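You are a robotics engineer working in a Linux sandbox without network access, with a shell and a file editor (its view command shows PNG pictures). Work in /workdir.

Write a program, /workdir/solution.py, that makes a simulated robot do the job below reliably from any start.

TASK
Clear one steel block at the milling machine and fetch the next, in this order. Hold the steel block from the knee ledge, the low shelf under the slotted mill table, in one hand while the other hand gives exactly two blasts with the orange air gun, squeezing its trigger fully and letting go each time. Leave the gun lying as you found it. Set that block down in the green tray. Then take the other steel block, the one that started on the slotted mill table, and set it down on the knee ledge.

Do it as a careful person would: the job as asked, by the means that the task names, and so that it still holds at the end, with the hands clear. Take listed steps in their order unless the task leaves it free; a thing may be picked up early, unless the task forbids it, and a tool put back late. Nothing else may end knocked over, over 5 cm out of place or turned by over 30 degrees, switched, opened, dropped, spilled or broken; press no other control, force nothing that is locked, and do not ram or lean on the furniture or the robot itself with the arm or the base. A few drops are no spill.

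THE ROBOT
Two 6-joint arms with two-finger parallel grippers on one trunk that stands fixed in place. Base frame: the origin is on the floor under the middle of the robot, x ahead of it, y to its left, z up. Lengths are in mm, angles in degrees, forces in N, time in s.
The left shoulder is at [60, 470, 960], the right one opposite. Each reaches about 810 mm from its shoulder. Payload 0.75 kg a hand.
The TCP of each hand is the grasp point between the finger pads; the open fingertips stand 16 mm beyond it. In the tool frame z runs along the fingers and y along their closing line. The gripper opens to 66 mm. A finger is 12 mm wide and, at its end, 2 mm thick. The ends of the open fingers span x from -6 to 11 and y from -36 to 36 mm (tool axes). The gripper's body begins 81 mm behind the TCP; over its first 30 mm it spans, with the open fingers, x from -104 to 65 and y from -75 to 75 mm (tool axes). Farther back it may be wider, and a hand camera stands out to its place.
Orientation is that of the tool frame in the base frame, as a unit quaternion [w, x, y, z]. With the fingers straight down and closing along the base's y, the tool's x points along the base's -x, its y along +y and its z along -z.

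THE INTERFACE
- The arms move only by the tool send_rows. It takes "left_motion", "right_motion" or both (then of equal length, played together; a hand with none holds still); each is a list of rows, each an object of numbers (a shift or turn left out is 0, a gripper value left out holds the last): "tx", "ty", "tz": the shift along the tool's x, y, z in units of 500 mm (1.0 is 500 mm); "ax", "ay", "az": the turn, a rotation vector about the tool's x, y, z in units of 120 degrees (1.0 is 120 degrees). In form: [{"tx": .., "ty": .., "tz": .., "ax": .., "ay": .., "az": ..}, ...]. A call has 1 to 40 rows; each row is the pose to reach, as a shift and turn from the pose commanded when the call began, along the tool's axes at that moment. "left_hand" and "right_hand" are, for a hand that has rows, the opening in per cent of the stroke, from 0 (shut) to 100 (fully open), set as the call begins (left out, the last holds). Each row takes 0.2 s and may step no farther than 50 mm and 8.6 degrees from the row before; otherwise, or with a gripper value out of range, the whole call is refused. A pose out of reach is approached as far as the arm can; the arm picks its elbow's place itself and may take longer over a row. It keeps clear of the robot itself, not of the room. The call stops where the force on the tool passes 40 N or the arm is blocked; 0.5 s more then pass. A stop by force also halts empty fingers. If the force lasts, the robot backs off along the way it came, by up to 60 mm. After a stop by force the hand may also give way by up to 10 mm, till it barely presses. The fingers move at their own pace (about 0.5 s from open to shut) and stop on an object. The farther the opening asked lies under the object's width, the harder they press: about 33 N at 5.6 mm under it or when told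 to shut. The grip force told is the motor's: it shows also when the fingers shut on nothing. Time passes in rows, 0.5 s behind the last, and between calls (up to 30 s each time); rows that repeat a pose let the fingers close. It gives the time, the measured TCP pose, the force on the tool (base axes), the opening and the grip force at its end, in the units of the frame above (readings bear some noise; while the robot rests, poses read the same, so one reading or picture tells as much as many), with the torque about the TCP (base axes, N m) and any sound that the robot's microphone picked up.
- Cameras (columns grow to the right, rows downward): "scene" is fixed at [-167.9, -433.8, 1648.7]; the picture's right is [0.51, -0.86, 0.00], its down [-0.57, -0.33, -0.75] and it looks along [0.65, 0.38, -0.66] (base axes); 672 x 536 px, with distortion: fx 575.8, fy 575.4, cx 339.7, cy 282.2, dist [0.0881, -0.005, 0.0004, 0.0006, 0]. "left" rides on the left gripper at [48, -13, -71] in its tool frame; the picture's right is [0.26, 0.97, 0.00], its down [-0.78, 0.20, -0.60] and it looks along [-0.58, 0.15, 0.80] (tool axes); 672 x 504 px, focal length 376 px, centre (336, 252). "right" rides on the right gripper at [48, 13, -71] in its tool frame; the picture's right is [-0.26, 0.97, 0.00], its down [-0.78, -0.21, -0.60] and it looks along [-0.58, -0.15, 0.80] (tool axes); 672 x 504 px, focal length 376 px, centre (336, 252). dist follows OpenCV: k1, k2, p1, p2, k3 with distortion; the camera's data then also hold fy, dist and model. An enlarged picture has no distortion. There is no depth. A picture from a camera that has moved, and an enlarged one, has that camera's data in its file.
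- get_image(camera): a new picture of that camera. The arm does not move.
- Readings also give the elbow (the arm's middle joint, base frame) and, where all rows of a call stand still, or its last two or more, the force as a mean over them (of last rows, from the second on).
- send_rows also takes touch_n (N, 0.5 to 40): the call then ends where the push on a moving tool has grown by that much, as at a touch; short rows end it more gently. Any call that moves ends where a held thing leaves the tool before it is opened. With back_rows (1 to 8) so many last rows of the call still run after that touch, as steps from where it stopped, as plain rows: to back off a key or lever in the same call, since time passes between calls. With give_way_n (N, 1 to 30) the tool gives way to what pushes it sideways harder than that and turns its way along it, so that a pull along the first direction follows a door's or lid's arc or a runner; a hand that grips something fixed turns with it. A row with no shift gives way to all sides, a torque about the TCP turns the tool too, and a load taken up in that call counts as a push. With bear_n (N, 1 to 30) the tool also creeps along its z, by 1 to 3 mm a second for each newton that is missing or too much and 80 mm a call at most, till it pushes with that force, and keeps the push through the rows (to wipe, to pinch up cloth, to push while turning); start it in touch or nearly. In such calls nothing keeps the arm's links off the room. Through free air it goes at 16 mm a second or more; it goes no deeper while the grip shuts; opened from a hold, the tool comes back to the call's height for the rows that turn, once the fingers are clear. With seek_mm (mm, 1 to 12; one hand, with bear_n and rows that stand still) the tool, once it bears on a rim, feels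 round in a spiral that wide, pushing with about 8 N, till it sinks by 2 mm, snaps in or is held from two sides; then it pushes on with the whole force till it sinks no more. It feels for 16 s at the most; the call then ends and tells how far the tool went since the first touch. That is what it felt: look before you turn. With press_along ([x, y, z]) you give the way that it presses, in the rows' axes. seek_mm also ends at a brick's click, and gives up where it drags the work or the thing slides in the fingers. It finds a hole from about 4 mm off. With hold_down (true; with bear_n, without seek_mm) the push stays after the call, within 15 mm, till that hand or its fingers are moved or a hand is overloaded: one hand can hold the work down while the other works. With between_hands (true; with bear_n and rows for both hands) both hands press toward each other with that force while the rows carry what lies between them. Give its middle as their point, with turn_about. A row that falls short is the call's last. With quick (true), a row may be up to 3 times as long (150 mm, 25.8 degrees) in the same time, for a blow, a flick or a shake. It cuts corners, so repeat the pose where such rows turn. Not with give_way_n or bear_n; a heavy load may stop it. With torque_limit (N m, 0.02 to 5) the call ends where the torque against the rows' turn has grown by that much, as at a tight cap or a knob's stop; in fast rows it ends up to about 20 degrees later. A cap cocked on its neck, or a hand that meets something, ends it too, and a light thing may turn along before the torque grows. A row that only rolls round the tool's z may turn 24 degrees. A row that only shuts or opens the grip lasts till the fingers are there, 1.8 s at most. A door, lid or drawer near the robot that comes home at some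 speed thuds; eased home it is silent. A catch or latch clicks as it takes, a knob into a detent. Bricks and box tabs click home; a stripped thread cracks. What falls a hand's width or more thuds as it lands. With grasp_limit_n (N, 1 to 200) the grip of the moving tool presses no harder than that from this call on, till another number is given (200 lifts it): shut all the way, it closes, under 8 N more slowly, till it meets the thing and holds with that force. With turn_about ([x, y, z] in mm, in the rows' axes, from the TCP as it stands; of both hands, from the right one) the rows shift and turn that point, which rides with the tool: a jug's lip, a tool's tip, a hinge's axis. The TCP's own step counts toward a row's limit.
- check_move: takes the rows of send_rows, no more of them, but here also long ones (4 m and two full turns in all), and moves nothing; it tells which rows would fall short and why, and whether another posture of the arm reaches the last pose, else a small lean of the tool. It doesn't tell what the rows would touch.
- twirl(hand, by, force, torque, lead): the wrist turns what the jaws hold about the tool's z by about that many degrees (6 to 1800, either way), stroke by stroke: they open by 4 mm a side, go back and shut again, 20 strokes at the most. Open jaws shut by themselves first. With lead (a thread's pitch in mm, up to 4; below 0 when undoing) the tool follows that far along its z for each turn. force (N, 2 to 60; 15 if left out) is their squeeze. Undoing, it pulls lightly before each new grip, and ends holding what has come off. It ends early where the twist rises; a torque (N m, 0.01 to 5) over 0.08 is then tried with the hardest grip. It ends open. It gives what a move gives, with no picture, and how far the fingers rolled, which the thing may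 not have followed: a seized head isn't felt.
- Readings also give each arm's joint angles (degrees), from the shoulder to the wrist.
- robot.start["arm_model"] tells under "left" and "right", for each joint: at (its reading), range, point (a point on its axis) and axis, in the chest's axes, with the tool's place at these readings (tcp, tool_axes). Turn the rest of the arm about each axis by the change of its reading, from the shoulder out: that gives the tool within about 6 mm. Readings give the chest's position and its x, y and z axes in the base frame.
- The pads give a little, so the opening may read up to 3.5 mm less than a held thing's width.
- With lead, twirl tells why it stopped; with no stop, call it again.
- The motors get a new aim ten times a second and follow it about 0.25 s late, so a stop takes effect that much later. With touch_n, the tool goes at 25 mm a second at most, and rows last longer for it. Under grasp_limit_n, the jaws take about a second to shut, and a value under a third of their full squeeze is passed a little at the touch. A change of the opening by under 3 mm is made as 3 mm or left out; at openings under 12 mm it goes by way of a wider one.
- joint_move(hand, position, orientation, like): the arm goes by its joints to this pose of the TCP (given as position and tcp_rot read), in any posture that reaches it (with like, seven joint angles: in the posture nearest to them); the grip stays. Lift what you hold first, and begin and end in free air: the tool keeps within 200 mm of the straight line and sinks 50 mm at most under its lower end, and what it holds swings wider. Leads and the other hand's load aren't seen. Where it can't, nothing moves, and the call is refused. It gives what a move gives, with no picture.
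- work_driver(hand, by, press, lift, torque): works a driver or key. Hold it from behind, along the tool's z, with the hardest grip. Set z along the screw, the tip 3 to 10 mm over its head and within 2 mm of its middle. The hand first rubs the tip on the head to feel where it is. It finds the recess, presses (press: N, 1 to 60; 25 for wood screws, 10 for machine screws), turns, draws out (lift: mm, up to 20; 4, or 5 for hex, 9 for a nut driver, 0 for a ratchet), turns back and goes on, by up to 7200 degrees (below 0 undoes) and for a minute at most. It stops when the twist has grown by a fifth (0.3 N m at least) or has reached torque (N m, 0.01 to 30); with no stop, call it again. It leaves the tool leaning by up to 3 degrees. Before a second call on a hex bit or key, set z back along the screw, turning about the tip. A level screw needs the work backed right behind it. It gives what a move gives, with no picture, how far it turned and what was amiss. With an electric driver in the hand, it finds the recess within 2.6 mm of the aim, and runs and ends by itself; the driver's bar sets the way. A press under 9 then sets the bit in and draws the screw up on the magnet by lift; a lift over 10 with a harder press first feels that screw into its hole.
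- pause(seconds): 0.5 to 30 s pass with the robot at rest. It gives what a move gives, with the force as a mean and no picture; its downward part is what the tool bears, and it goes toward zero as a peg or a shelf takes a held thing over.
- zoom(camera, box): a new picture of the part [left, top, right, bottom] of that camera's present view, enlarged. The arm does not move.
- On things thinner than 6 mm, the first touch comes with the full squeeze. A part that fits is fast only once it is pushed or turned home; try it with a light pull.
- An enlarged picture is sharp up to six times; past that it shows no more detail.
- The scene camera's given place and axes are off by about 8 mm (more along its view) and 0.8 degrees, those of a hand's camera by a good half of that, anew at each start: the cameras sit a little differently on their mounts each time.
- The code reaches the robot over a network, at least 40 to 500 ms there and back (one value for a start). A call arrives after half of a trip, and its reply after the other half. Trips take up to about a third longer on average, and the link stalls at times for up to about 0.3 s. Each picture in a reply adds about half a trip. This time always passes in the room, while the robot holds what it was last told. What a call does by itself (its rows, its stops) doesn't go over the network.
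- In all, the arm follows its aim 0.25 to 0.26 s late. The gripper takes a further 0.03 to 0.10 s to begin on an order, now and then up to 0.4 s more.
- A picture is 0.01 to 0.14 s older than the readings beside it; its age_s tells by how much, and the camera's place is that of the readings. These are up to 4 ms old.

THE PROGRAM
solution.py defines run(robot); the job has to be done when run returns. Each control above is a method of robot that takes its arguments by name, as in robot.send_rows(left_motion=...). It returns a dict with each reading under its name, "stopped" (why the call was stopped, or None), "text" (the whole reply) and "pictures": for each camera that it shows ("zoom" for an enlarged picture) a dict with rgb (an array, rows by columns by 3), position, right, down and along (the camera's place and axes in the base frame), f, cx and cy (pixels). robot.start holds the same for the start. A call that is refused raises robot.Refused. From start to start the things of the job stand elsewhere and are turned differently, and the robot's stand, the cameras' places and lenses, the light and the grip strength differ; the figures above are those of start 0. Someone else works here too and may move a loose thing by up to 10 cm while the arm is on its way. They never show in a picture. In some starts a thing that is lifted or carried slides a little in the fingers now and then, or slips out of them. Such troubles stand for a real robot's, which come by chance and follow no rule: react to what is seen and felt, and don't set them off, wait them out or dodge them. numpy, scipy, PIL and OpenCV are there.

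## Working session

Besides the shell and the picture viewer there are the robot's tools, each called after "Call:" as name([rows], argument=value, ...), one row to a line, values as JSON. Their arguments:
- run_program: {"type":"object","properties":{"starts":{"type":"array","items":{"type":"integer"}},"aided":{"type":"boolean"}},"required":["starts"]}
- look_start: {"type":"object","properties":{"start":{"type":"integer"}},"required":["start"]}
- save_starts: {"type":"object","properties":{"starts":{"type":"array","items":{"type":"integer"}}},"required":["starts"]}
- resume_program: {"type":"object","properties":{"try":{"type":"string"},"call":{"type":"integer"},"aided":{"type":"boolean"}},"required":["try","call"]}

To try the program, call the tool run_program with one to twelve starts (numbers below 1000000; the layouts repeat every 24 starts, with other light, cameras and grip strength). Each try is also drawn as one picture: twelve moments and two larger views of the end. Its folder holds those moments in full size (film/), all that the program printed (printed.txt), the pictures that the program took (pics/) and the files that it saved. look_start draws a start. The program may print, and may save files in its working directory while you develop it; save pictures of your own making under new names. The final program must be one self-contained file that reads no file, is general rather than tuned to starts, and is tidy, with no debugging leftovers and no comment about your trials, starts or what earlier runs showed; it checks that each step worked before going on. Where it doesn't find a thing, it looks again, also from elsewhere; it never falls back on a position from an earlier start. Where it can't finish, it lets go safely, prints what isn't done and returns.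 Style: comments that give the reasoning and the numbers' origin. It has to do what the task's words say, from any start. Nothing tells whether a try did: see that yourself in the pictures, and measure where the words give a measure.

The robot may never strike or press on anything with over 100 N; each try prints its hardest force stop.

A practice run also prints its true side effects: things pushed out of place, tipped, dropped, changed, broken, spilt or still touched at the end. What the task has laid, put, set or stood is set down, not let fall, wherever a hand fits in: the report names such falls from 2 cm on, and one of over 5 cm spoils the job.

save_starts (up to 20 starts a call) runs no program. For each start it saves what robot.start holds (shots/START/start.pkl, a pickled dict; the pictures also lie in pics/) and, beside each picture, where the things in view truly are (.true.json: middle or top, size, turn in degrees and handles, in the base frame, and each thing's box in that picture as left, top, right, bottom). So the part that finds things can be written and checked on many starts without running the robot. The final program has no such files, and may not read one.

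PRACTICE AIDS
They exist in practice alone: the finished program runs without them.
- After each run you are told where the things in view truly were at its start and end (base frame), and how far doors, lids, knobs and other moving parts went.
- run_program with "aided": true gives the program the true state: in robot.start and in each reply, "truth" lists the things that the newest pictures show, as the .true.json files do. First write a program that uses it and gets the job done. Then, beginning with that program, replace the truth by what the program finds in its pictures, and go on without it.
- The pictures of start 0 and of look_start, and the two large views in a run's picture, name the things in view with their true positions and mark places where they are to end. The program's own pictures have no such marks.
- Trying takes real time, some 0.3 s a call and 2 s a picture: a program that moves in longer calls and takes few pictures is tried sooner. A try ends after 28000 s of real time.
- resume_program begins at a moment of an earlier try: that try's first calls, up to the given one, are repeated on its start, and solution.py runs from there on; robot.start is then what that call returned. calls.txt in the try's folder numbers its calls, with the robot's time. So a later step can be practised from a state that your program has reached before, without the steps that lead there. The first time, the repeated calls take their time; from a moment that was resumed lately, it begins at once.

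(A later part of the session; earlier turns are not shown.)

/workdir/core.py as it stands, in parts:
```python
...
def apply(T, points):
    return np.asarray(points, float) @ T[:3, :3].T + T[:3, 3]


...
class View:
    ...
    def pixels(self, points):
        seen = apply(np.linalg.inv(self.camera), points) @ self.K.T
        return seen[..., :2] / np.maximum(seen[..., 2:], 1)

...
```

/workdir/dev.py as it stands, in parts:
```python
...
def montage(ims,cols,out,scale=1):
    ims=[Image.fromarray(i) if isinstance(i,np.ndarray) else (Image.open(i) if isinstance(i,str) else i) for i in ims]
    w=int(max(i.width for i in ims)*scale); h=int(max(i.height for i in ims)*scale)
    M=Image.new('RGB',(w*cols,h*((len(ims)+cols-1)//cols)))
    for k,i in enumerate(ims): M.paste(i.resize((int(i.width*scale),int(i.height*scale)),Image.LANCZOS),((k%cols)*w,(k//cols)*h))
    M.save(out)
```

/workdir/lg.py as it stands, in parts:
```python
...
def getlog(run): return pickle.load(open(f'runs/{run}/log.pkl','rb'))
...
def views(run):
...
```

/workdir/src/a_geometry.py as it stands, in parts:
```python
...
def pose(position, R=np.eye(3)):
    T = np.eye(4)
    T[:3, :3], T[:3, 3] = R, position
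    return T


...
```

Call:
run_program(starts=[200,201,202,203,204,205,206,207,208,209,210,211])

```text
start 200: the program ran to its end; ended at 336 s after 128 calls; force stops 0; side effects: none; picture: runs/017_start200/film.png
truly, at the start (base frame, mm): half-chamfered steel block middle [467.0, 20.0, 746.0], turned 178.0 degrees; orange air gun trigger middle [467.0, -184.0, 738.0], turned to -0.0 degrees (shut 0.0, open 14.0); green tray top [610.0, 156.0, 942.0], turned -91.0 degrees; raw steel block middle [617.0, -328.0, 958.0], turned -43.0 degrees; mill knee ledge top [450.0, -125.0, 728.0], turned -90.0 degrees; mains switch middle [508.0, -175.0, 1422.0], turned to 90.0 degrees (shut 0.0, open 90.0); green tray middle [610.0, 156.0, 954.0], turned -90.0 degrees; table lock lever middle [520.0, 15.0, 815.0], turned to 0.0 degrees (shut 0.0, open 70.0); spindle middle [675.0, -120.0, 1168.0], turned to 0.0 degrees (shut 0.0, open 360.0); saddle lock lever middle [513.0, -322.0, 805.0], turned to 0.0 degrees (shut 0.0, open 70.0); quill lock lever middle [643.0, -248.0, 1332.0], turned to 0.0 degrees (shut 0.0, open 80.0); air blow gun middle [452.0, -151.0, 739.0], turned -94.0 degrees; quill middle [675.0, -120.0, 1292.0], slid to -0.0 (shut 0.0, open 60.0); mill table middle [649.0, -96.0, 911.0], slid to 0.0 (shut -60.0, open 60.0)
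truly, at the end (base frame, mm): half-chamfered steel block middle [617.0, 156.0, 962.0], turned 160.0 degrees; orange air gun trigger middle [466.0, -188.0, 738.0], turned to -0.0 degrees (shut 0.0, open 14.0); green tray top [610.0, 156.0, 942.0], turned -91.0 degrees; raw steel block middle [448.0, 14.0, 746.0], turned -30.0 degrees; mill knee ledge top [450.0, -125.0, 728.0], turned -90.0 degrees; flat file middle [681.0, -526.0, 947.0], turned -94.0 degrees; saddle lock lever middle [513.0, -322.0, 805.0], turned to 0.0 degrees (shut 0.0, open 70.0); left table handwheel middle [608.0, 436.0, 873.0], turned to 0.0 degrees (shut 0.0, open 360.0); quill lock lever middle [643.0, -248.0, 1332.0], turned to 0.0 degrees (shut 0.0, open 80.0)
truly, parts that move: orange air gun trigger turns from 0 (shut) to 14 (open) degrees: -0 at the start, -0 to 14 on the way, -0 at the end; mains switch turns from 0 (shut) to 90 (open) degrees: 90 at the start, 90 to 90 on the way, 90 at the end; table lock lever turns from 0 (shut) to 70 (open) degrees: 0 at the start, 0 to 0 on the way, 0 at the end; spindle turns from 0 (shut) to 360 (open) degrees: 0 at the start, 0 to 0 on the way, 0 at the end; saddle lock lever turns from 0 (shut) to 70 (open) degrees: 0 at the start, 0 to 0 on the way, 0 at the end; quill lock lever turns from 0 (shut) to 80 (open) degrees: 0 at the start, 0 to 0 on the way, 0 at the end; quill slides from 0 (shut) to 60 (open) mm: -0 at the start, -0 to -0 on the way, -0 at the end; mill table slides from -60 (shut) to 60 (open) mm: 0 at the start, 0 to 0 on the way, 0 at the end
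Done.

start 201: the program ran to its end; ended at 369 s after 132 calls; force stops 0; side effects: none; picture: runs/017_start201/film.png
truly, at the start (base frame, mm): half-chamfered steel block middle [402.0, 79.0, 746.0], turned -93.0 degrees; orange air gun trigger middle [417.0, -134.0, 738.0], turned to -0.0 degrees (shut 0.0, open 14.0); green tray top [560.0, 205.0, 942.0], turned -91.0 degrees; raw steel block middle [625.0, -307.0, 958.0], turned 58.0 degrees; mill knee ledge top [400.0, -75.0, 728.0], turned -90.0 degrees; spindle middle [625.0, -70.0, 1168.0], turned to 0.0 degrees (shut 0.0, open 360.0); green tray middle [560.0, 205.0, 954.0], turned -90.0 degrees; quill middle [625.0, -70.0, 1292.0], slid to -0.0 (shut 0.0, open 60.0); table lock lever middle [470.0, 65.0, 815.0], turned to 0.0 degrees (shut 0.0, open 70.0); saddle lock lever middle [463.0, -272.0, 805.0], turned to 0.0 degrees (shut 0.0, open 70.0); mill table middle [599.0, -46.0, 911.0], slid to 0.0 (shut -60.0, open 60.0); air blow gun middle [402.0, -101.0, 739.0], turned -94.0 degrees; flat file middle [631.0, -476.0, 947.0], turned -94.0 degrees
truly, at the end (base frame, mm): half-chamfered steel block middle [564.0, 193.0, 962.0], turned -91.0 degrees; orange air gun trigger middle [411.0, -137.0, 738.0], turned to -0.0 degrees (shut 0.0, open 14.0); green tray top [560.0, 205.0, 942.0], turned -91.0 degrees; raw steel block middle [403.0, 58.0, 746.0], turned 118.0 degrees; mill knee ledge top [400.0, -75.0, 728.0], turned -90.0 degrees; flat file middle [631.0, -476.0, 947.0], turned -94.0 degrees; green tray middle [560.0, 205.0, 954.0], turned -90.0 degrees; saddle lock lever middle [463.0, -272.0, 805.0], turned to 0.0 degrees (shut 0.0, open 70.0); right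 table handwheel middle [578.0, -586.0, 858.0], turned to 0.0 degrees (shut 0.0, open 360.0)
truly, parts that move: orange air gun trigger turns from 0 (shut) to 14 (open) degrees: -0 at the start, -0 to 14 on the way, -0 at the end; spindle turns from 0 (shut) to 360 (open) degrees: 0 at the start, 0 to 0 on the way, 0 at the end; quill slides from 0 (shut) to 60 (open) mm: -0 at the start, -0 to -0 on the way, -0 at the end; table lock lever turns from 0 (shut) to 70 (open) degrees: 0 at the start, 0 to 0 on the way, 0 at the end; saddle lock lever turns from 0 (shut) to 70 (open) degrees: 0 at the start, 0 to 0 on the way, 0 at the end; mill table slides from -60 (shut) to 60 (open) mm: 0 at the start, 0 to 0 on the way, 0 at the end; left table handwheel turns from 0 (shut) to 360 (open) degrees: 0 at the start, 0 to 0 on the way, 0 at the end; right table handwheel turns from 0 (shut) to 360 (open) degrees: 0 at the start, 0 to 0 on the way, 0 at the end
Done.

start 202: the program ran to its end; ended at 326 s after 125 calls; force stops 0; side effects: none; picture: runs/017_start202/film.png
truly, at the start (base frame, mm): half-chamfered steel block middle [424.0, 71.0, 746.0], turned 65.0 degrees; orange air gun trigger middle [417.0, -134.0, 738.0], turned to -0.0 degrees (shut 0.0, open 14.0); green tray top [560.0, 206.0, 942.0], turned -91.0 degrees; raw steel block middle [505.0, -262.0, 958.0], turned 150.0 degrees; mill knee ledge top [400.0, -75.0, 728.0], turned -90.0 degrees; left table handwheel middle [558.0, 486.0, 873.0], turned to 0.0 degrees (shut 0.0, open 360.0); mains switch middle [458.0, -125.0, 1422.0], turned to 90.0 degrees (shut 0.0, open 90.0); spindle middle [625.0, -70.0, 1168.0], turned to 0.0 degrees (shut 0.0, open 360.0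); quill lock lever middle [593.0, -198.0, 1332.0], turned to 0.0 degrees (shut 0.0, open 80.0); green tray middle [560.0, 206.0, 954.0], turned -90.0 degrees; saddle lock lever middle [463.0, -272.0, 805.0], turned to 0.0 degrees (shut 0.0, open 70.0); quill middle [625.0, -70.0, 1292.0], slid to -0.0 (shut 0.0, open 60.0); mill table middle [599.0, -46.0, 911.0], slid to 0.0 (shut -60.0, open 60.0); air blow gun middle [402.0, -101.0, 739.0], turned -94.0 degrees; flat file middle [631.0, -476.0, 947.0], turned -94.0 degrees; table lock lever middle [470.0, 65.0, 815.0], turned to 0.0 degrees (shut 0.0, open 70.0)
truly, at the end (base frame, mm): half-chamfered steel block middle [570.0, 205.0, 962.0], turned 89.0 degrees; orange air gun trigger middle [416.0, -138.0, 738.0], turned to -0.0 degrees (shut 0.0, open 14.0); green tray top [560.0, 206.0, 942.0], turned -91.0 degrees; raw steel block middle [399.0, 64.0, 746.0], turned -150.0 degrees; mill knee ledge top [400.0, -75.0, 728.0], turned -90.0 degrees; flat file middle [631.0, -476.0, 947.0], turned -94.0 degrees; left table handwheel middle [558.0, 486.0, 873.0], turned to 0.0 degrees (shut 0.0, open 360.0); green tray middle [560.0, 206.0, 954.0], turned -90.0 degrees; saddle lock lever middle [463.0, -272.0, 805.0], turned to 0.0 degrees (shut 0.0, open 70.0); right table handwheel middle [578.0, -586.0, 858.0], turned to 0.0 degrees (shut 0.0, open 360.0); quill lock lever middle [593.0, -198.0, 1332.0], turned to 0.0 degrees (shut 0.0, open 80.0)
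truly, parts that move: orange air gun trigger turns from 0 (shut) to 14 (open) degrees: -0 at the start, -0 to 14 on the way, -0 at the end; left table handwheel turns from 0 (shut) to 360 (open) degrees: 0 at the start, 0 to 0 on the way, 0 at the end; mains switch turns from 0 (shut) to 90 (open) degrees: 90 at the start, 90 to 90 on the way, 90 at the end; spindle turns from 0 (shut) to 360 (open) degrees: 0 at the start, 0 to 0 on the way, 0 at the end; quill lock lever turns from 0 (shut) to 80 (open) degrees: 0 at the start, 0 to 0 on the way, 0 at the end; saddle lock lever turns from 0 (shut) to 70 (open) degrees: 0 at the start, 0 to 0 on the way, 0 at the end; quill slides from 0 (shut) to 60 (open) mm: -0 at the start, -0 to -0 on the way, -0 at the end; mill table slides from -60 (shut) to 60 (open) mm: 0 at the start, 0 to 0 on the way, 0 at the end
Done.

start 203: the program ran to its end; ended at 332 s after 124 calls; force stops 0; side effects: none; picture: runs/017_start203/film.png
truly, at the start (base frame, mm): half-chamfered steel block middle [392.0, 65.0, 746.0], turned -76.0 degrees; orange air gun trigger middle [417.0, -134.0, 738.0], turned to -0.0 degrees (shut 0.0, open 14.0); green tray top [560.0, 206.0, 942.0], turned -91.0 degrees; raw steel block middle [625.0, -391.0, 958.0], turned -173.0 degrees; mill knee ledge top [400.0, -75.0, 728.0], turned -90.0 degrees; mains switch middle [458.0, -125.0, 1422.0], turned to 90.0 degrees (shut 0.0, open 90.0); green tray middle [560.0, 206.0, 954.0], turned -90.0 degrees; spindle middle [625.0, -70.0, 1168.0], turned to 0.0 degrees (shut 0.0, open 360.0); quill lock lever middle [593.0, -198.0, 1332.0], turned to 0.0 degrees (shut 0.0, open 80.0); table lock lever middle [470.0,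 65.0, 815.0], turned to 0.0 degrees (shut 0.0, open 70.0); saddle lock lever middle [463.0, -272.0, 805.0], turned to 0.0 degrees (shut 0.0, open 70.0); quill middle [625.0, -70.0, 1292.0], slid to -0.0 (shut 0.0, open 60.0); mill table middle [599.0, -46.0, 911.0], slid to 0.0 (shut -60.0, open 60.0); air blow gun middle [402.0, -101.0, 739.0], turned -94.0 degrees; flat file middle [631.0, -476.0, 947.0], turned -94.0 degrees
truly, at the end (base frame, mm): half-chamfered steel block middle [567.0, 205.0, 962.0], turned -100.0 degrees; orange air gun trigger middle [415.0, -136.0, 738.0], turned to -0.0 degrees (shut 0.0, open 14.0); green tray top [560.0, 206.0, 942.0], turned -91.0 degrees; raw steel block middle [404.0, 62.0, 746.0], turned -160.0 degrees; mill knee ledge top [400.0, -75.0, 728.0], turned -90.0 degrees; flat file middle [631.0, -476.0, 947.0], turned -94.0 degrees; left table handwheel middle [558.0, 486.0, 873.0], turned to 0.0 degrees (shut 0.0, open 360.0); green tray middle [560.0, 206.0, 954.0], turned -90.0 degrees; saddle lock lever middle [463.0, -272.0, 805.0], turned to 0.0 degrees (shut 0.0, open 70.0); right table handwheel middle [578.0, -586.0, 858.0], turned to 0.0 degrees (shut 0.0, open 360.0); quill lock lever middle [593.0, -198.0, 1332.0], turned to 0.0 degrees (shut 0.0, open 80.0)
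truly, parts that move: orange air gun trigger turns from 0 (shut) to 14 (open) degrees: -0 at the start, -0 to 14 on the way, -0 at the end; mains switch turns from 0 (shut) to 90 (open) degrees: 90 at the start, 90 to 90 on the way, 90 at the end; spindle turns from 0 (shut) to 360 (open) degrees: 0 at the start, 0 to 0 on the way, 0 at the end; quill lock lever turns from 0 (shut) to 80 (open) degrees: 0 at the start, 0 to 0 on the way, 0 at the end; table lock lever turns from 0 (shut) to 70 (open) degrees: 0 at the start, 0 to 0 on the way, 0 at the end; saddle lock lever turns from 0 (shut) to 70 (open) degrees: 0 at the start, 0 to 0 on the way, 0 at the end; quill slides from 0 (shut) to 60 (open) mm: -0 at the start, -0 to -0 on the way, -0 at the end; mill table slides from -60 (shut) to 60 (open) mm: 0 at the start, 0 to 0 on the way, 0 at the end
Done.

start 204: the program ran to its end; ended at 358 s after 122 calls; force stops 0; side effects: none; picture: runs/017_start204/film.png
truly, at the start (base frame, mm): half-chamfered steel block middle [386.0, 72.0, 746.0], turned 179.0 degrees; orange air gun trigger middle [417.0, -134.0, 738.0], turned to -0.0 degrees (shut 0.0, open 14.0); green tray top [560.0, 205.0, 942.0], turned -91.0 degrees; raw steel block middle [505.0, -307.0, 958.0], turned -38.0 degrees; mill knee ledge top [400.0, -75.0, 728.0], turned -90.0 degrees; mains switch middle [458.0, -125.0, 1422.0], turned to 90.0 degrees (shut 0.0, open 90.0); spindle middle [625.0, -70.0, 1168.0], turned to 0.0 degrees (shut 0.0, open 360.0); table lock lever middle [470.0, 65.0, 815.0], turned to 0.0 degrees (shut 0.0, open 70.0); green tray middle [560.0, 205.0, 954.0], turned -90.0 degrees; speed dial middle [458.0, -125.0, 1475.0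], turned to 0.0 degrees (shut -50.0, open 50.0); mill table middle [599.0, -46.0, 911.0], slid to 0.0 (shut -60.0, open 60.0); quill middle [625.0, -70.0, 1292.0], slid to -0.0 (shut 0.0, open 60.0); saddle lock lever middle [463.0, -272.0, 805.0], turned to 0.0 degrees (shut 0.0, open 70.0); air blow gun middle [402.0, -101.0, 739.0], turned -94.0 degrees; flat file middle [631.0, -476.0, 947.0], turned -94.0 degrees
truly, at the end (base frame, mm): half-chamfered steel block middle [568.0, 206.0, 962.0], turned 180.0 degrees; orange air gun trigger middle [416.0, -136.0, 738.0], turned to -0.0 degrees (shut 0.0, open 14.0); green tray top [560.0, 205.0, 942.0], turned -91.0 degrees; raw steel block middle [399.0, 67.0, 746.0], turned 21.0 degrees; mill knee ledge top [400.0, -75.0, 728.0], turned -90.0 degrees; flat file middle [631.0, -476.0, 947.0], turned -94.0 degrees; left table handwheel middle [558.0, 485.0, 873.0], turned to 0.0 degrees (shut 0.0, open 360.0); green tray middle [560.0, 205.0, 954.0], turned -90.0 degrees; saddle lock lever middle [463.0, -272.0, 805.0], turned to 0.0 degrees (shut 0.0, open 70.0); right table handwheel middle [578.0, -586.0, 858.0], turned to 0.0 degrees (shut 0.0, open 360.0)
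truly, parts that move: orange air gun trigger turns from 0 (shut) to 14 (open) degrees: -0 at the start, -0 to 14 on the way, -0 at the end; mains switch turns from 0 (shut) to 90 (open) degrees: 90 at the start, 90 to 90 on the way, 90 at the end; spindle turns from 0 (shut) to 360 (open) degrees: 0 at the start, 0 to 0 on the way, 0 at the end; table lock lever turns from 0 (shut) to 70 (open) degrees: 0 at the start, 0 to 0 on the way, 0 at the end; speed dial turns from -50 (shut) to 50 (open) degrees: 0 at the start, 0 to 0 on the way, 0 at the end; mill table slides from -60 (shut) to 60 (open) mm: 0 at the start, 0 to 0 on the way, 0 at the end; quill slides from 0 (shut) to 60 (open) mm: -0 at the start, -0 to -0 on the way, -0 at the end; saddle lock lever turns from 0 (shut) to 70 (open) degrees: 0 at the start, 0 to 0 on the way, 0 at the end
Done.

start 205: the program ran to its end; ended at 419 s after 135 calls; force stops 0; side effects: none; picture: runs/017_start205/film.png
truly, at the start (base frame, mm): half-chamfered steel block middle [411.0, 64.0, 746.0], turned -175.0 degrees; orange air gun trigger middle [417.0, -134.0, 738.0], turned to -0.0 degrees (shut 0.0, open 14.0); green tray top [560.0, 205.0, 942.0], turned -91.0 degrees; raw steel block middle [506.0, -275.0, 958.0], turned -46.0 degrees; mill knee ledge top [400.0, -75.0, 728.0], turned -90.0 degrees; mains switch middle [458.0, -125.0, 1422.0], turned to 90.0 degrees (shut 0.0, open 90.0); saddle lock lever middle [463.0, -272.0, 805.0], turned to 0.0 degrees (shut 0.0, open 70.0); spindle middle [625.0, -70.0, 1168.0], turned to 0.0 degrees (shut 0.0, open 360.0); green tray middle [560.0, 205.0, 954.0], turned -90.0 degrees; flat file middle [631.0, -476.0, 947.0],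 turned -94.0 degrees; table lock lever middle [470.0, 65.0, 815.0], turned to 0.0 degrees (shut 0.0, open 70.0); quill middle [625.0, -70.0, 1292.0], slid to -0.0 (shut 0.0, open 60.0); mill table middle [599.0, -46.0, 911.0], slid to 0.0 (shut -60.0, open 60.0); air blow gun middle [402.0, -101.0, 739.0], turned -94.0 degrees
truly, at the end (base frame, mm): half-chamfered steel block middle [565.0, 207.0, 962.0], turned 179.0 degrees; orange air gun trigger middle [415.0, -138.0, 738.0], turned to -0.0 degrees (shut 0.0, open 14.0); green tray top [560.0, 205.0, 942.0], turned -91.0 degrees; raw steel block middle [392.0, 65.0, 746.0], turned 30.0 degrees; mill knee ledge top [400.0, -75.0, 728.0], turned -90.0 degrees; flat file middle [631.0, -476.0, 947.0], turned -94.0 degrees; green tray middle [560.0, 205.0, 954.0], turned -90.0 degrees; saddle lock lever middle [463.0, -272.0, 805.0], turned to 0.0 degrees (shut 0.0, open 70.0); right table handwheel middle [578.0, -586.0, 858.0], turned to 0.0 degrees (shut 0.0, open 360.0)
truly, parts that move: orange air gun trigger turns from 0 (shut) to 14 (open) degrees: -0 at the start, -0 to 14 on the way, -0 at the end; mains switch turns from 0 (shut) to 90 (open) degrees: 90 at the start, 90 to 90 on the way, 90 at the end; saddle lock lever turns from 0 (shut) to 70 (open) degrees: 0 at the start, 0 to 0 on the way, 0 at the end; spindle turns from 0 (shut) to 360 (open) degrees: 0 at the start, 0 to 0 on the way, 0 at the end; table lock lever turns from 0 (shut) to 70 (open) degrees: 0 at the start, 0 to 0 on the way, 0 at the end; quill slides from 0 (shut) to 60 (open) mm: -0 at the start, -0 to -0 on the way, -0 at the end; mill table slides from -60 (shut) to 60 (open) mm: 0 at the start, 0 to 0 on the way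, 0 at the end; left table handwheel turns from 0 (shut) to 360 (open) degrees: 0 at the start, 0 to 0 on the way, 0 at the end
Done.

start 206: the program ran to its end; ended at 308 s after 120 calls; force stops 0; side effects: none; picture: runs/017_start206/film.png
truly, at the start (base frame, mm): half-chamfered steel block middle [425.0, 25.0, 746.0], turned -176.0 degrees; orange air gun trigger middle [467.0, -184.0, 738.0], turned to -0.0 degrees (shut 0.0, open 14.0); green tray top [610.0, 156.0, 942.0], turned -91.0 degrees; raw steel block middle [550.0, -406.0, 958.0], turned 104.0 degrees; mill knee ledge top [450.0, -125.0, 728.0], turned -90.0 degrees; left table handwheel middle [608.0, 436.0, 873.0], turned to 0.0 degrees (shut 0.0, open 360.0); spindle middle [675.0, -120.0, 1168.0], turned to 0.0 degrees (shut 0.0, open 360.0); quill lock lever middle [643.0, -248.0, 1332.0], turned to 0.0 degrees (shut 0.0, open 80.0); saddle lock lever middle [513.0, -322.0, 805.0], turned to 0.0 degrees (shut 0.0, open 70.0); air blow gun middle [452.0, -151.0, 739.0], turned -94.0 degrees; green tray middle [610.0, 156.0, 954.0], turned -90.0 degrees; quill middle [675.0, -120.0, 1292.0], slid to -0.0 (shut 0.0, open 60.0); mill table middle [649.0, -96.0, 911.0], slid to 0.0 (shut -60.0, open 60.0); table lock lever middle [520.0, 15.0, 815.0], turned to 0.0 degrees (shut 0.0, open 70.0)
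truly, at the end (base frame, mm): half-chamfered steel block middle [615.0, 154.0, 962.0], turned 169.0 degrees; orange air gun trigger middle [467.0, -188.0, 738.0], turned to -0.0 degrees (shut 0.0, open 14.0); green tray top [610.0, 156.0, 942.0], turned -91.0 degrees; mill knee ledge top [450.0, -125.0, 728.0], turned -90.0 degrees; flat file middle [681.0, -526.0, 947.0], turned -94.0 degrees; left table handwheel middle [608.0, 436.0, 873.0], turned to 0.0 degrees (shut 0.0, open 360.0); saddle lock lever middle [513.0, -322.0, 805.0], turned to 0.0 degrees (shut 0.0, open 70.0); quill lock lever middle [643.0, -248.0, 1332.0], turned to 0.0 degrees (shut 0.0, open 80.0); green tray middle [610.0, 156.0, 954.0], turned -90.0 degrees
truly, parts that move: orange air gun trigger turns from 0 (shut) to 14 (open) degrees: -0 at the start, -0 to 14 on the way, -0 at the end; left table handwheel turns from 0 (shut) to 360 (open) degrees: 0 at the start, 0 to 0 on the way, 0 at the end; spindle turns from 0 (shut) to 360 (open) degrees: 0 at the start, 0 to 0 on the way, 0 at the end; quill lock lever turns from 0 (shut) to 80 (open) degrees: 0 at the start, 0 to 0 on the way, 0 at the end; saddle lock lever turns from 0 (shut) to 70 (open) degrees: 0 at the start, 0 to 0 on the way, 0 at the end; quill slides from 0 (shut) to 60 (open) mm: -0 at the start, -0 to -0 on the way, -0 at the end; mill table slides from -60 (shut) to 60 (open) mm: 0 at the start, 0 to 0 on the way, 0 at the end; table lock lever turns from 0 (shut) to 70 (open) degrees: 0 at the start, 0 to 0 on the way, 0 at the end
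Done.

start 207: the program ran to its end; ended at 342 s after 125 calls; force stops 0; side effects: none; picture: runs/017_start207/film.png
truly, at the start (base frame, mm): half-chamfered steel block middle [388.0, 72.0, 746.0], turned -154.0 degrees; orange air gun trigger middle [417.0, -134.0, 738.0], turned to -0.0 degrees (shut 0.0, open 14.0); green tray top [560.0, 206.0, 942.0], turned -91.0 degrees; raw steel block middle [560.0, -299.0, 958.0], turned -127.0 degrees; mill knee ledge top [400.0, -75.0, 728.0], turned -90.0 degrees; spindle middle [625.0, -70.0, 1168.0], turned to 0.0 degrees (shut 0.0, open 360.0); green tray middle [560.0, 206.0, 954.0], turned -90.0 degrees; table lock lever middle [470.0, 65.0, 815.0], turned to 0.0 degrees (shut 0.0, open 70.0); saddle lock lever middle [463.0, -272.0, 805.0], turned to 0.0 degrees (shut 0.0, open 70.0); quill middle [625.0, -70.0, 1292.0], slid to -0.0 (shut 0.0, open 60.0); mill table middle [599.0, -46.0, 911.0], slid to 0.0 (shut -60.0, open 60.0); air blow gun middle [402.0, -101.0, 739.0], turned -94.0 degrees; flat file middle [631.0, -476.0, 947.0], turned -94.0 degrees
truly, at the end (base frame, mm): half-chamfered steel block middle [567.0, 204.0, 962.0], turned 180.0 degrees; orange air gun trigger middle [416.0, -136.0, 738.0], turned to -0.0 degrees (shut 0.0, open 14.0); green tray top [560.0, 206.0, 942.0], turned -91.0 degrees; raw steel block middle [396.0, 66.0, 746.0], turned -71.0 degrees; mill knee ledge top [400.0, -75.0, 728.0], turned -90.0 degrees; flat file middle [631.0, -476.0, 947.0], turned -94.0 degrees; green tray middle [560.0, 206.0, 954.0], turned -90.0 degrees; saddle lock lever middle [463.0, -272.0, 805.0], turned to 0.0 degrees (shut 0.0, open 70.0); right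 table handwheel middle [578.0, -586.0, 858.0], turned to 0.0 degrees (shut 0.0, open 360.0)
truly, parts that move: orange air gun trigger turns from 0 (shut) to 14 (open) degrees: -0 at the start, -0 to 14 on the way, -0 at the end; spindle turns from 0 (shut) to 360 (open) degrees: 0 at the start, 0 to 0 on the way, 0 at the end; table lock lever turns from 0 (shut) to 70 (open) degrees: 0 at the start, 0 to 0 on the way, 0 at the end; saddle lock lever turns from 0 (shut) to 70 (open) degrees: 0 at the start, 0 to 0 on the way, 0 at the end; quill slides from 0 (shut) to 60 (open) mm: -0 at the start, -0 to -0 on the way, -0 at the end; mill table slides from -60 (shut) to 60 (open) mm: 0 at the start, 0 to 0 on the way, 0 at the end; left table handwheel turns from 0 (shut) to 360 (open) degrees: 0 at the start, 0 to 0 on the way, 0 at the end; right table handwheel turns from 0 (shut) to 360 (open) degrees: 0 at the start, 0 to 0 on the way, 0 at the end
Done.

start 208: the program ran to its end; ended at 334 s after 125 calls; force stops 0; side effects: none; picture: runs/017_start208/film.png
truly, at the start (base frame, mm): half-chamfered steel block middle [422.0, 76.0, 746.0], turned 10.0 degrees; orange air gun trigger middle [417.0, -134.0, 738.0], turned to -0.0 degrees (shut 0.0, open 14.0); green tray top [560.0, 206.0, 942.0], turned -91.0 degrees; raw steel block middle [661.0, -284.0, 958.0], turned 75.0 degrees; mill knee ledge top [400.0, -75.0, 728.0], turned -90.0 degrees; table lock lever middle [470.0, 65.0, 815.0], turned to 0.0 degrees (shut 0.0, open 70.0); saddle lock lever middle [463.0, -272.0, 805.0], turned to 0.0 degrees (shut 0.0, open 70.0); green tray middle [560.0, 206.0, 954.0], turned -90.0 degrees; air blow gun middle [402.0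, -101.0, 739.0], turned -94.0 degrees; spindle middle [625.0, -70.0, 1168.0], turned to 0.0 degrees (shut 0.0, open 360.0); mill table middle [599.0, -46.0, 911.0], slid to 0.0 (shut -60.0, open 60.0); quill lock lever middle [593.0, -198.0, 1332.0], turned to 0.0 degrees (shut 0.0, open 80.0); quill middle [625.0, -70.0, 1292.0], slid to -0.0 (shut 0.0, open 60.0); saddle middle [615.0, -75.0, 806.0], slid to 0.0 (shut -20.0, open 40.0); flat file middle [631.0, -476.0, 947.0], turned -94.0 degrees; cross feed handwheel middle [306.0, -73.0, 645.0], turned to 0.0 degrees (shut 0.0, open 360.0)
truly, at the end (base frame, mm): half-chamfered steel block middle [567.0, 207.0, 962.0], turned 0.0 degrees; orange air gun trigger middle [415.0, -136.0, 738.0], turned to -0.0 degrees (shut 0.0, open 14.0); green tray top [560.0, 206.0, 942.0], turned -91.0 degrees; raw steel block middle [405.0, 65.0, 746.0], turned 111.0 degrees; mill knee ledge top [400.0, -75.0, 728.0], turned -90.0 degrees; flat file middle [631.0, -476.0, 947.0], turned -94.0 degrees; left table handwheel middle [558.0, 486.0, 873.0], turned to 0.0 degrees (shut 0.0, open 360.0); green tray middle [560.0, 206.0, 954.0], turned -90.0 degrees; saddle lock lever middle [463.0, -272.0, 805.0], turned to 0.0 degrees (shut 0.0, open 70.0); right table handwheel middle [578.0, -586.0, 858.0], turned to 0.0 degrees (shut 0.0, open 360.0); quill lock lever middle [593.0, -198.0, 1332.0], turned to 0.0 degrees (shut 0.0, open 80.0)
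truly, parts that move: orange air gun trigger turns from 0 (shut) to 14 (open) degrees: -0 at the start, -0 to 14 on the way, -0 at the end; table lock lever turns from 0 (shut) to 70 (open) degrees: 0 at the start, 0 to 0 on the way, 0 at the end; saddle lock lever turns from 0 (shut) to 70 (open) degrees: 0 at the start, 0 to 0 on the way, 0 at the end; spindle turns from 0 (shut) to 360 (open) degrees: 0 at the start, 0 to 0 on the way, 0 at the end; mill table slides from -60 (shut) to 60 (open) mm: 0 at the start, 0 to 0 on the way, 0 at the end; quill lock lever turns from 0 (shut) to 80 (open) degrees: 0 at the start, 0 to 0 on the way, 0 at the end; quill slides from 0 (shut) to 60 (open) mm: -0 at the start, -0 to -0 on the way, -0 at the end; saddle slides from -20 (shut) to 40 (open) mm: 0 at the start, 0 to 0 on the way, 0 at the end
Done.

start 209: the program ran to its end; ended at 358 s after 130 calls; force stops 0; side effects: none; picture: runs/017_start209/film.png
truly, at the start (base frame, mm): half-chamfered steel block middle [406.0, 69.0, 746.0], turned -23.0 degrees; orange air gun trigger middle [417.0, -134.0, 738.0], turned to -0.0 degrees (shut 0.0, open 14.0); green tray top [560.0, 205.0, 942.0], turned -91.0 degrees; raw steel block middle [561.0, -256.0, 958.0], turned -161.0 degrees; mill knee ledge top [400.0, -75.0, 728.0], turned -90.0 degrees; spindle middle [625.0, -70.0, 1168.0], turned to 0.0 degrees (shut 0.0, open 360.0); table lock lever middle [470.0, 65.0, 815.0], turned to 0.0 degrees (shut 0.0, open 70.0); green tray middle [560.0, 205.0, 954.0], turned -90.0 degrees; mill table middle [599.0, -46.0, 911.0], slid to 0.0 (shut -60.0, open 60.0); quill middle [625.0, -70.0, 1292.0], slid to -0.0 (shut 0.0, open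 60.0); saddle lock lever middle [463.0, -272.0, 805.0], turned to 0.0 degrees (shut 0.0, open 70.0); air blow gun middle [402.0, -101.0, 739.0], turned -94.0 degrees
truly, at the end (base frame, mm): half-chamfered steel block middle [564.0, 206.0, 962.0], turned -1.0 degrees; orange air gun trigger middle [416.0, -137.0, 738.0], turned to -0.0 degrees (shut 0.0, open 14.0); green tray top [560.0, 205.0, 942.0], turned -91.0 degrees; raw steel block middle [386.0, 64.0, 746.0], turned -150.0 degrees; mill knee ledge top [400.0, -75.0, 728.0], turned -90.0 degrees; flat file middle [631.0, -476.0, 947.0], turned -94.0 degrees; green tray middle [560.0, 205.0, 954.0], turned -90.0 degrees; saddle lock lever middle [463.0, -272.0, 805.0], turned to 0.0 degrees (shut 0.0, open 70.0); right table handwheel middle [578.0, -586.0, 858.0], turned to 0.0 degrees (shut 0.0, open 360.0)
truly, parts that move: orange air gun trigger turns from 0 (shut) to 14 (open) degrees: -0 at the start, -0 to 14 on the way, -0 at the end; spindle turns from 0 (shut) to 360 (open) degrees: 0 at the start, 0 to 0 on the way, 0 at the end; table lock lever turns from 0 (shut) to 70 (open) degrees: 0 at the start, 0 to 0 on the way, 0 at the end; mill table slides from -60 (shut) to 60 (open) mm: 0 at the start, 0 to 0 on the way, 0 at the end; quill slides from 0 (shut) to 60 (open) mm: -0 at the start, -0 to -0 on the way, -0 at the end; saddle lock lever turns from 0 (shut) to 70 (open) degrees: 0 at the start, 0 to 0 on the way, 0 at the end; left table handwheel turns from 0 (shut) to 360 (open) degrees: 0 at the start, 0 to 0 on the way, 0 at the end; right table handwheel turns from 0 (shut) to 360 (open) degrees: 0 at the start, 0 to 0 on the way, 0 at the end
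Done.

start 210: the program ran to its end; ended at 373 s after 126 calls; force stops 0; side effects: none; picture: runs/017_start210/film.png
truly, at the start (base frame, mm): half-chamfered steel block middle [400.0, 71.0, 746.0], turned -73.0 degrees; orange air gun trigger middle [417.0, -134.0, 738.0], turned to -0.0 degrees (shut 0.0, open 14.0); green tray top [560.0, 206.0, 942.0], turned -91.0 degrees; raw steel block middle [693.0, -324.0, 958.0], turned -19.0 degrees; mill knee ledge top [400.0, -75.0, 728.0], turned -90.0 degrees; spindle middle [625.0, -70.0, 1168.0], turned to 0.0 degrees (shut 0.0, open 360.0); quill lock lever middle [593.0, -198.0, 1332.0], turned to 0.0 degrees (shut 0.0, open 80.0); green tray middle [560.0, 206.0, 954.0], turned -90.0 degrees; table lock lever middle [470.0, 65.0, 815.0], turned to 0.0 degrees (shut 0.0, open 70.0); saddle lock lever middle [463.0, -272.0, 805.0], turned to 0.0 degrees (shut 0.0, open 70.0); quill middle [625.0, -70.0, 1292.0], slid to -0.0 (shut 0.0, open 60.0); speed dial middle [458.0, -125.0, 1475.0], turned to 0.0 degrees (shut -50.0, open 50.0); mill table middle [599.0, -46.0, 911.0], slid to 0.0 (shut -60.0, open 60.0); air blow gun middle [402.0, -101.0, 739.0], turned -94.0 degrees; flat file middle [631.0, -476.0, 947.0], turned -94.0 degrees
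truly, at the end (base frame, mm): half-chamfered steel block middle [567.0, 204.0, 962.0], turned -91.0 degrees; orange air gun trigger middle [416.0, -139.0, 738.0], turned to -0.0 degrees (shut 0.0, open 14.0); green tray top [560.0, 206.0, 942.0], turned -91.0 degrees; raw steel block middle [385.0, 63.0, 746.0], turned 30.0 degrees; mill knee ledge top [400.0, -75.0, 728.0], turned -90.0 degrees; flat file middle [631.0, -476.0, 947.0], turned -94.0 degrees; left table handwheel middle [558.0, 486.0, 873.0], turned to 0.0 degrees (shut 0.0, open 360.0); green tray middle [560.0, 206.0, 954.0], turned -90.0 degrees; saddle lock lever middle [463.0, -272.0, 805.0], turned to 0.0 degrees (shut 0.0, open 70.0); right table handwheel middle [578.0, -586.0, 858.0], turned to 0.0 degrees (shut 0.0, open 360.0); quill lock lever middle [593.0, -198.0, 1332.0], turned to 0.0 degrees (shut 0.0, open 80.0)
truly, parts that move: orange air gun trigger turns from 0 (shut) to 14 (open) degrees: -0 at the start, -0 to 14 on the way, -0 at the end; spindle turns from 0 (shut) to 360 (open) degrees: 0 at the start, 0 to 0 on the way, 0 at the end; quill lock lever turns from 0 (shut) to 80 (open) degrees: 0 at the start, 0 to 0 on the way, 0 at the end; table lock lever turns from 0 (shut) to 70 (open) degrees: 0 at the start, 0 to 0 on the way, 0 at the end; saddle lock lever turns from 0 (shut) to 70 (open) degrees: 0 at the start, 0 to 0 on the way, 0 at the end; quill slides from 0 (shut) to 60 (open) mm: -0 at the start, -0 to -0 on the way, -0 at the end; speed dial turns from -50 (shut) to 50 (open) degrees: 0 at the start, 0 to 0 on the way, 0 at the end; mill table slides from -60 (shut) to 60 (open) mm: 0 at the start, 0 to 0 on the way, 0 at the end
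Done.

start 211: the program ran to its end; ended at 365 s after 127 calls; force stops 0; side effects: none; picture: runs/017_start211/film.png
truly, at the start (base frame, mm): half-chamfered steel block middle [419.0, 64.0, 747.0], turned 6.0 degrees; orange air gun trigger middle [417.0, -134.0, 738.0], turned to -0.0 degrees (shut 0.0, open 14.0); green tray top [560.0, 205.0, 942.0], turned -91.0 degrees; raw steel block middle [633.0, -377.0, 958.0], turned -99.0 degrees; mill knee ledge top [400.0, -75.0, 728.0], turned -90.0 degrees; mains switch middle [458.0, -125.0, 1422.0], turned to 90.0 degrees (shut 0.0, open 90.0); green tray middle [560.0, 205.0, 954.0], turned -90.0 degrees; table lock lever middle [470.0, 65.0, 815.0], turned to 0.0 degrees (shut 0.0, open 70.0); spindle middle [625.0, -70.0, 1168.0], turned to 0.0 degrees (shut 0.0, open 360.0); saddle lock lever middle [463.0, -272.0, 805.0], turned to 0.0 degrees (shut 0.0, open 70.0); quill middle [625.0, -70.0, 1292.0], slid to -0.0 (shut 0.0, open 60.0); mill table middle [599.0, -46.0, 911.0], slid to 0.0 (shut -60.0, open 60.0); air blow gun middle [402.0, -101.0, 739.0], turned -94.0 degrees; flat file middle [631.0, -476.0, 947.0], turned -94.0 degrees
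truly, at the end (base frame, mm): half-chamfered steel block middle [553.0, 204.0, 962.0], turned 0.0 degrees; orange air gun trigger middle [416.0, -138.0, 738.0], turned to -0.0 degrees (shut 0.0, open 14.0); green tray top [560.0, 205.0, 942.0], turned -91.0 degrees; raw steel block middle [380.0, 66.0, 746.0], turned -49.0 degrees; mill knee ledge top [400.0, -75.0, 728.0], turned -90.0 degrees; flat file middle [631.0, -476.0, 947.0], turned -94.0 degrees; green tray middle [560.0, 205.0, 954.0], turned -90.0 degrees; saddle lock lever middle [463.0, -272.0, 805.0], turned to 0.0 degrees (shut 0.0, open 70.0); right table handwheel middle [578.0, -586.0, 858.0], turned to 0.0 degrees (shut 0.0, open 360.0)
truly, parts that move: orange air gun trigger turns from 0 (shut) to 14 (open) degrees: -0 at the start, -0 to 14 on the way, -0 at the end; mains switch turns from 0 (shut) to 90 (open) degrees: 90 at the start, 90 to 90 on the way, 90 at the end; table lock lever turns from 0 (shut) to 70 (open) degrees: 0 at the start, 0 to 0 on the way, 0 at the end; spindle turns from 0 (shut) to 360 (open) degrees: 0 at the start, 0 to 0 on the way, 0 at the end; saddle lock lever turns from 0 (shut) to 70 (open) degrees: 0 at the start, 0 to 0 on the way, 0 at the end; quill slides from 0 (shut) to 60 (open) mm: -0 at the start, -0 to -0 on the way, -0 at the end; mill table slides from -60 (shut) to 60 (open) mm: 0 at the start, 0 to 0 on the way, 0 at the end; left table handwheel turns from 0 (shut) to 360 (open) degrees: 0 at the start, 0 to 0 on the way, 0 at the end
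Done.
```

```bash
cd /workdir && cat > summ.py <<'E'
from lg import *
import glob
def summary(run):
    L=getlog(run); C=L['calls']; M=L['machine']; Mi=np.linalg.inv(M)
    bl=' '.join(f"{q:.2f}"+(f"@{p[0]:.0f},{p[1]:.0f}" if q>.56 else '') for n,c,name,q,T,_ in L['ev'] if n=='find_block' for p in [apply(Mi,T[:3,3])])
    col=[(name[0],q) for n,c,name,q,T,_ in L['ev'] if n!='find_block' and name]
    gun=min(q for n,q in col if n=='a'); tray=[round(q,2) for n,q in col if n=='g']
    w=[r['right_gripper_width'] for n,k,r in C if k.get('right_hand')==0][:2]
    clicks=sum('click' in r.get('text','') for n,k,r in C); thuds=sum('thud' in r.get('text','') for n,k,r in C)
    # height of release against height of grasp, over the surface
    hs=[]
    for h in ('left','right'):
        held=None; 
        for i,(n,k,r) in enumerate(C):
            if h+'_hand' in k:
                z=r[h+'_position'][2]
                if k[h+'_hand']==0 and r[h+'_gripper_width']>40.5: held=z
                elif k[h+'_hand']>0 and held: hs.append(round(z-held-(216 if h=='left' else -212))); held=None
    return f"{run[9:]} m{L['ev'][0][3]:.2f} g{gun:.2f} t{tray} w{w} c{clicks}/{thuds} dz{hs} | {bl}"
if __name__=='__main__':
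    for p in sys.argv[1:]:
        for run in sorted(glob.glob(f'runs/{p}*')): print(summary(run[5:]))
E
python summ.py 016 017
```

```text
120 m0.75 g0.68 t[0.86, 0.07] w[37.2, 37.6] c2/0 dz[-181, -3, 5] | 0.88@45,138 0.88@44,137 0.89@49,142 0.88@48,142 0.85@216,279 0.71@285,-305 0.89@285,-305 0.86@50,136
122 m0.66 g0.56 t[0.84, 0.08] w[36.4, 36.9] c2/0 dz[2, 8] | 0.82@75,144 0.72@74,144 0.79@216,281 0.57@333,-291 0.81@333,-292 0.81@48,138
124 m0.66 g0.56 t[0.81, 0.12] w[36.6, 37.4] c2/0 dz[0, 0] | 0.86@90,152 0.74@90,153 0.81@211,283 0.84@205,-207 0.88@205,-207 0.86@41,137
127 m0.71 g0.49 t[0.8, 0.09] w[36.6, 37.0] c2/0 dz[2, 6] | 0.89@35,148 0.90@36,148 0.86@208,277 0.86@275,-162 0.87@275,-162 0.81@48,141
131 m0.71 g0.57 t[0.85, 0.09] w[37.3, 37.4] c2/0 dz[10, 0] | 0.88@44,140 0.89@43,141 0.87@216,279 0.61@275,-315 0.32 0.87@199,-281 0.90@199,-281 0.85@56,142
137 m0.69 g0.52 t[0.81, 0.14] w[37.0, 37.2] c2/0 dz[1, 6] | 0.88@59,141 0.63@60,141 0.83@216,279 0.81@210,-188 0.88@209,-188 0.89@45,131
138 m0.73 g0.55 t[0.82, 0.08] w[37.0, 37.4] c2/0 dz[1, -3] | 0.87@50,145 0.85@50,145 0.86@218,278 0.39 0.72@343,-250 0.85@343,-250 0.82@46,139
143 m0.63 g0.57 t[0.85, 0.12] w[37.4, 37.8] c2/0 dz[0, 2] | 0.87@73,148 0.72@72,150 0.80@213,280 0.39 0.88@211,-337 0.88@210,-337 0.82@50,137
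200 m0.69 g0.57 t[0.83, 0.09] w[36.8, 37.3] c2/0 dz[-4, 0] | 0.86@67,143 0.86@67,143 0.86@217,279 0.86@215,-207 0.88@215,-207 0.86@48,136
201 m0.63 g0.64 t[0.81, 0.11] w[36.1, 36.3] c2/0 dz[4, 4] | 0.87@51,152 0.37 0.88@29,134 0.80@27,135 0.77@210,271 0.82@282,-228 0.67@283,-224 0.79@53,133
202 m0.68 g0.54 t[0.81, 0.13] w[36.9, 37.3] c2/0 dz[6, 3] | 0.83@73,145 0.73@72,142 0.79@216,278 0.40 0.39 0.86@155,-188 0.87@155,-188 0.86@47,139
203 m0.73 g0.68 t[0.84, 0.07] w[37.1, 37.6] c2/0 dz[9, 3] | 0.89@40,140 0.87@40,140 0.86@216,279 0.59@274,-316 0.87@274,-316 0.86@53,137
204 m0.74 g0.55 t[0.83, 0.07] w[36.5, 36.8] c2/0 dz[4, -1] | 0.89@35,145 0.89@35,146 0.83@217,278 0.86@153,-234 0.87@152,-234 0.84@47,140
205 m0.69 g0.59 t[0.83, 0.09] w[36.9, 37.6] c2/0 dz[-1, -2] | 0.88@63,136 0.82@64,136 0.86@218,279 0.38 0.41 0.86@154,-203 0.33 0.86@187,-291 0.87@187,-291 0.87@45,138
206 m0.76 g0.57 t[0.82, 0.1] w[37.2, 37.6] c2/0 dz[9, 8] | 0.88@24,150 0.88@22,150 0.84@212,278 0.60@148,-282 0.90@149,-282 0.84@46,139
207 m0.74 g0.59 t[0.84, 0.1] w[37.2, 37.4] c2/0 dz[-1, 0] | 0.89@39,145 0.87@38,145 0.84@218,277 0.86@210,-226 0.87@210,-226 0.86@47,138
208 m0.71 g0.52 t[0.82, 0.08] w[37.0, 37.4] c2/0 dz[1, 1] | 0.88@72,150 0.83@72,150 0.85@215,280 0.85@310,-212 0.84@309,-212 0.76@54,139
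209 m0.69 g0.60 t[0.81, 0.12] w[36.8, 37.0] c2/0 dz[-2, 3] | 0.88@55,141 0.79@57,142 0.84@214,279 0.84@212,-184 0.35 0.83@198,-134 0.87@198,-134 0.84@36,137
210 m0.72 g0.61 t[0.84, 0.11] w[37.1, 37.4] c2/0 dz[2, -3] | 0.87@51,146 0.84@51,145 0.87@216,278 0.38 0.71@343,-250 0.87@343,-251 0.84@34,136
211 m0.60 g0.50 t[0.82, 0.08] w[36.8, 37.1] c2/0 dz[1, -5] | 0.86@73,136 0.82@73,135 0.67@213,275 0.86@283,-306 0.87@283,-306 0.77@37,136
```

```bash
cd /workdir && python -c "
from lg import *
ims=[]
for run in ['016_start131','017_start203','016_start120','017_start206','017_start202','016_start143','017_start211','017_start200']:
    for v in views(run):
        if v.load is not None:
            im=(255*(v.rgb/255.)**0.75).astype(np.uint8).copy(); T=v.camera@np.linalg.inv(v.mount)@v.load
            for z in (18,):
                P=v.pixels(apply(T,[(-21,-21,z),(21,-21,z),(21,21,z),(-21,21,z)])); cv2.polylines(im,[P.astype(np.int32)],True,(255,0,0),1)
            cv2.putText(im,run[9:],(5,30),0,1,(255,255,0),2); ims.append(im)
montage(ims,4,'my/inhand.png',0.6)"
```

```text
(no output)
```

View /workdir/my/inhand.png

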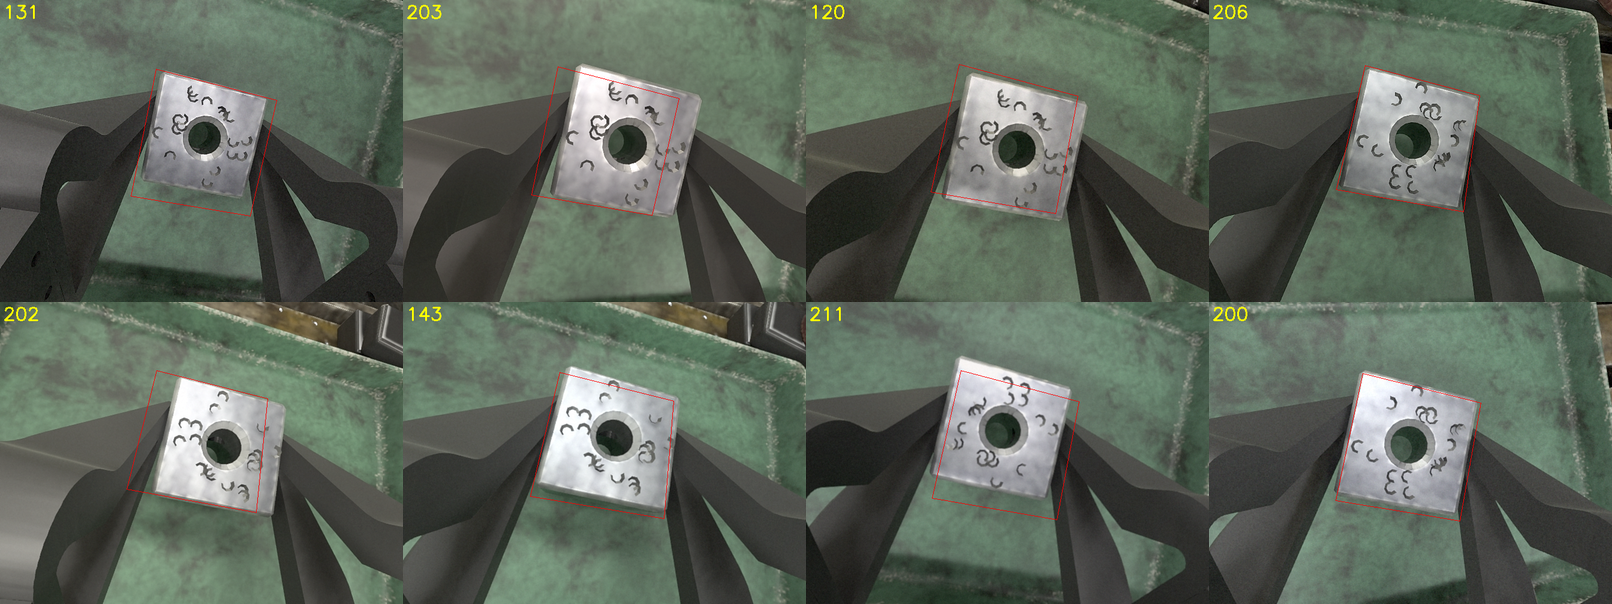

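Call:
run_program(starts=[108])

```text
start 108: the program ran to its end; ended at 377 s after 136 calls; force stops 0; side effects: none; picture: runs/018_start108/film.png
truly, at the start (base frame, mm): half-chamfered steel block middle [386.0, 72.0, 746.0], turned 179.0 degrees; orange air gun trigger middle [417.0, -134.0, 738.0], turned to -0.0 degrees (shut 0.0, open 14.0); green tray top [560.0, 205.0, 942.0], turned -91.0 degrees; raw steel block middle [505.0, -307.0, 958.0], turned -38.0 degrees; mill knee ledge top [400.0, -75.0, 728.0], turned -90.0 degrees; mains switch middle [458.0, -125.0, 1422.0], turned to 90.0 degrees (shut 0.0, open 90.0); green tray middle [560.0, 205.0, 954.0], turned -90.0 degrees; table lock lever middle [470.0, 65.0, 815.0], turned to 0.0 degrees (shut 0.0, open 70.0); spindle middle [625.0, -70.0, 1168.0], turned to 0.0 degrees (shut 0.0, open 360.0); mill table middle [599.0, -46.0, 911.0], slid to 0.0 (shut -60.0, open 60.0); quill middle [625.0, -70.0, 1292.0], slid to -0.0 (shut 0.0, open 60.0); saddle lock lever middle [463.0, -272.0, 805.0], turned to 0.0 degrees (shut 0.0, open 70.0); air blow gun middle [402.0, -101.0, 739.0], turned -94.0 degrees
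truly, at the end (base frame, mm): half-chamfered steel block middle [563.0, 201.0, 962.0], turned 179.0 degrees; orange air gun trigger middle [415.0, -136.0, 738.0], turned to -0.0 degrees (shut 0.0, open 14.0); green tray top [560.0, 205.0, 942.0], turned -91.0 degrees; raw steel block middle [393.0, 66.0, 746.0], turned 31.0 degrees; mill knee ledge top [400.0, -75.0, 728.0], turned -90.0 degrees; flat file middle [631.0, -476.0, 947.0], turned -94.0 degrees; left table handwheel middle [558.0, 485.0, 873.0], turned to 0.0 degrees (shut 0.0, open 360.0); green tray middle [560.0, 205.0, 954.0], turned -90.0 degrees; saddle lock lever middle [463.0, -272.0, 805.0], turned to 0.0 degrees (shut 0.0, open 70.0); right table handwheel middle [578.0, -586.0, 858.0], turned to 0.0 degrees (shut 0.0, open 360.0)
truly, parts that move: orange air gun trigger turns from 0 (shut) to 14 (open) degrees: -0 at the start, -0 to 14 on the way, -0 at the end; mains switch turns from 0 (shut) to 90 (open) degrees: 90 at the start, 90 to 90 on the way, 90 at the end; table lock lever turns from 0 (shut) to 70 (open) degrees: 0 at the start, 0 to 0 on the way, 0 at the end; spindle turns from 0 (shut) to 360 (open) degrees: 0 at the start, 0 to 0 on the way, 0 at the end; mill table slides from -60 (shut) to 60 (open) mm: 0 at the start, 0 to 0 on the way, 0 at the end; quill slides from 0 (shut) to 60 (open) mm: -0 at the start, -0 to -0 on the way, -0 at the end; saddle lock lever turns from 0 (shut) to 70 (open) degrees: 0 at the start, 0 to 0 on the way, 0 at the end; left table handwheel turns from 0 (shut) to 360 (open) degrees: 0 at the start, 0 to 0 on the way, 0 at the end
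the left arm stopped in row 2 (left hand): the held thing left the tool; the commanded pose is now the measured one
the block from the ledge is not in the left hand
Done.
```

```bash
cd /workdir && cat > diag1.py <<'E'

def run(robot):
    r=robot.start; T=pose(r['left_position'],Rotation.from_quat(np.roll(r['left_tcp_rot'],-1)).as_matrix())
    for t in robot.get_image(camera='left').get('truth') or []:
        if 'chamfered' in t['name']: print(r['t'],T[:3,3].round(),t,r['left_gripper_width'],r['left_finger_force'])
E
cat src/a_geometry.py diag1.py > solution.py
```

```text
(no output)
```

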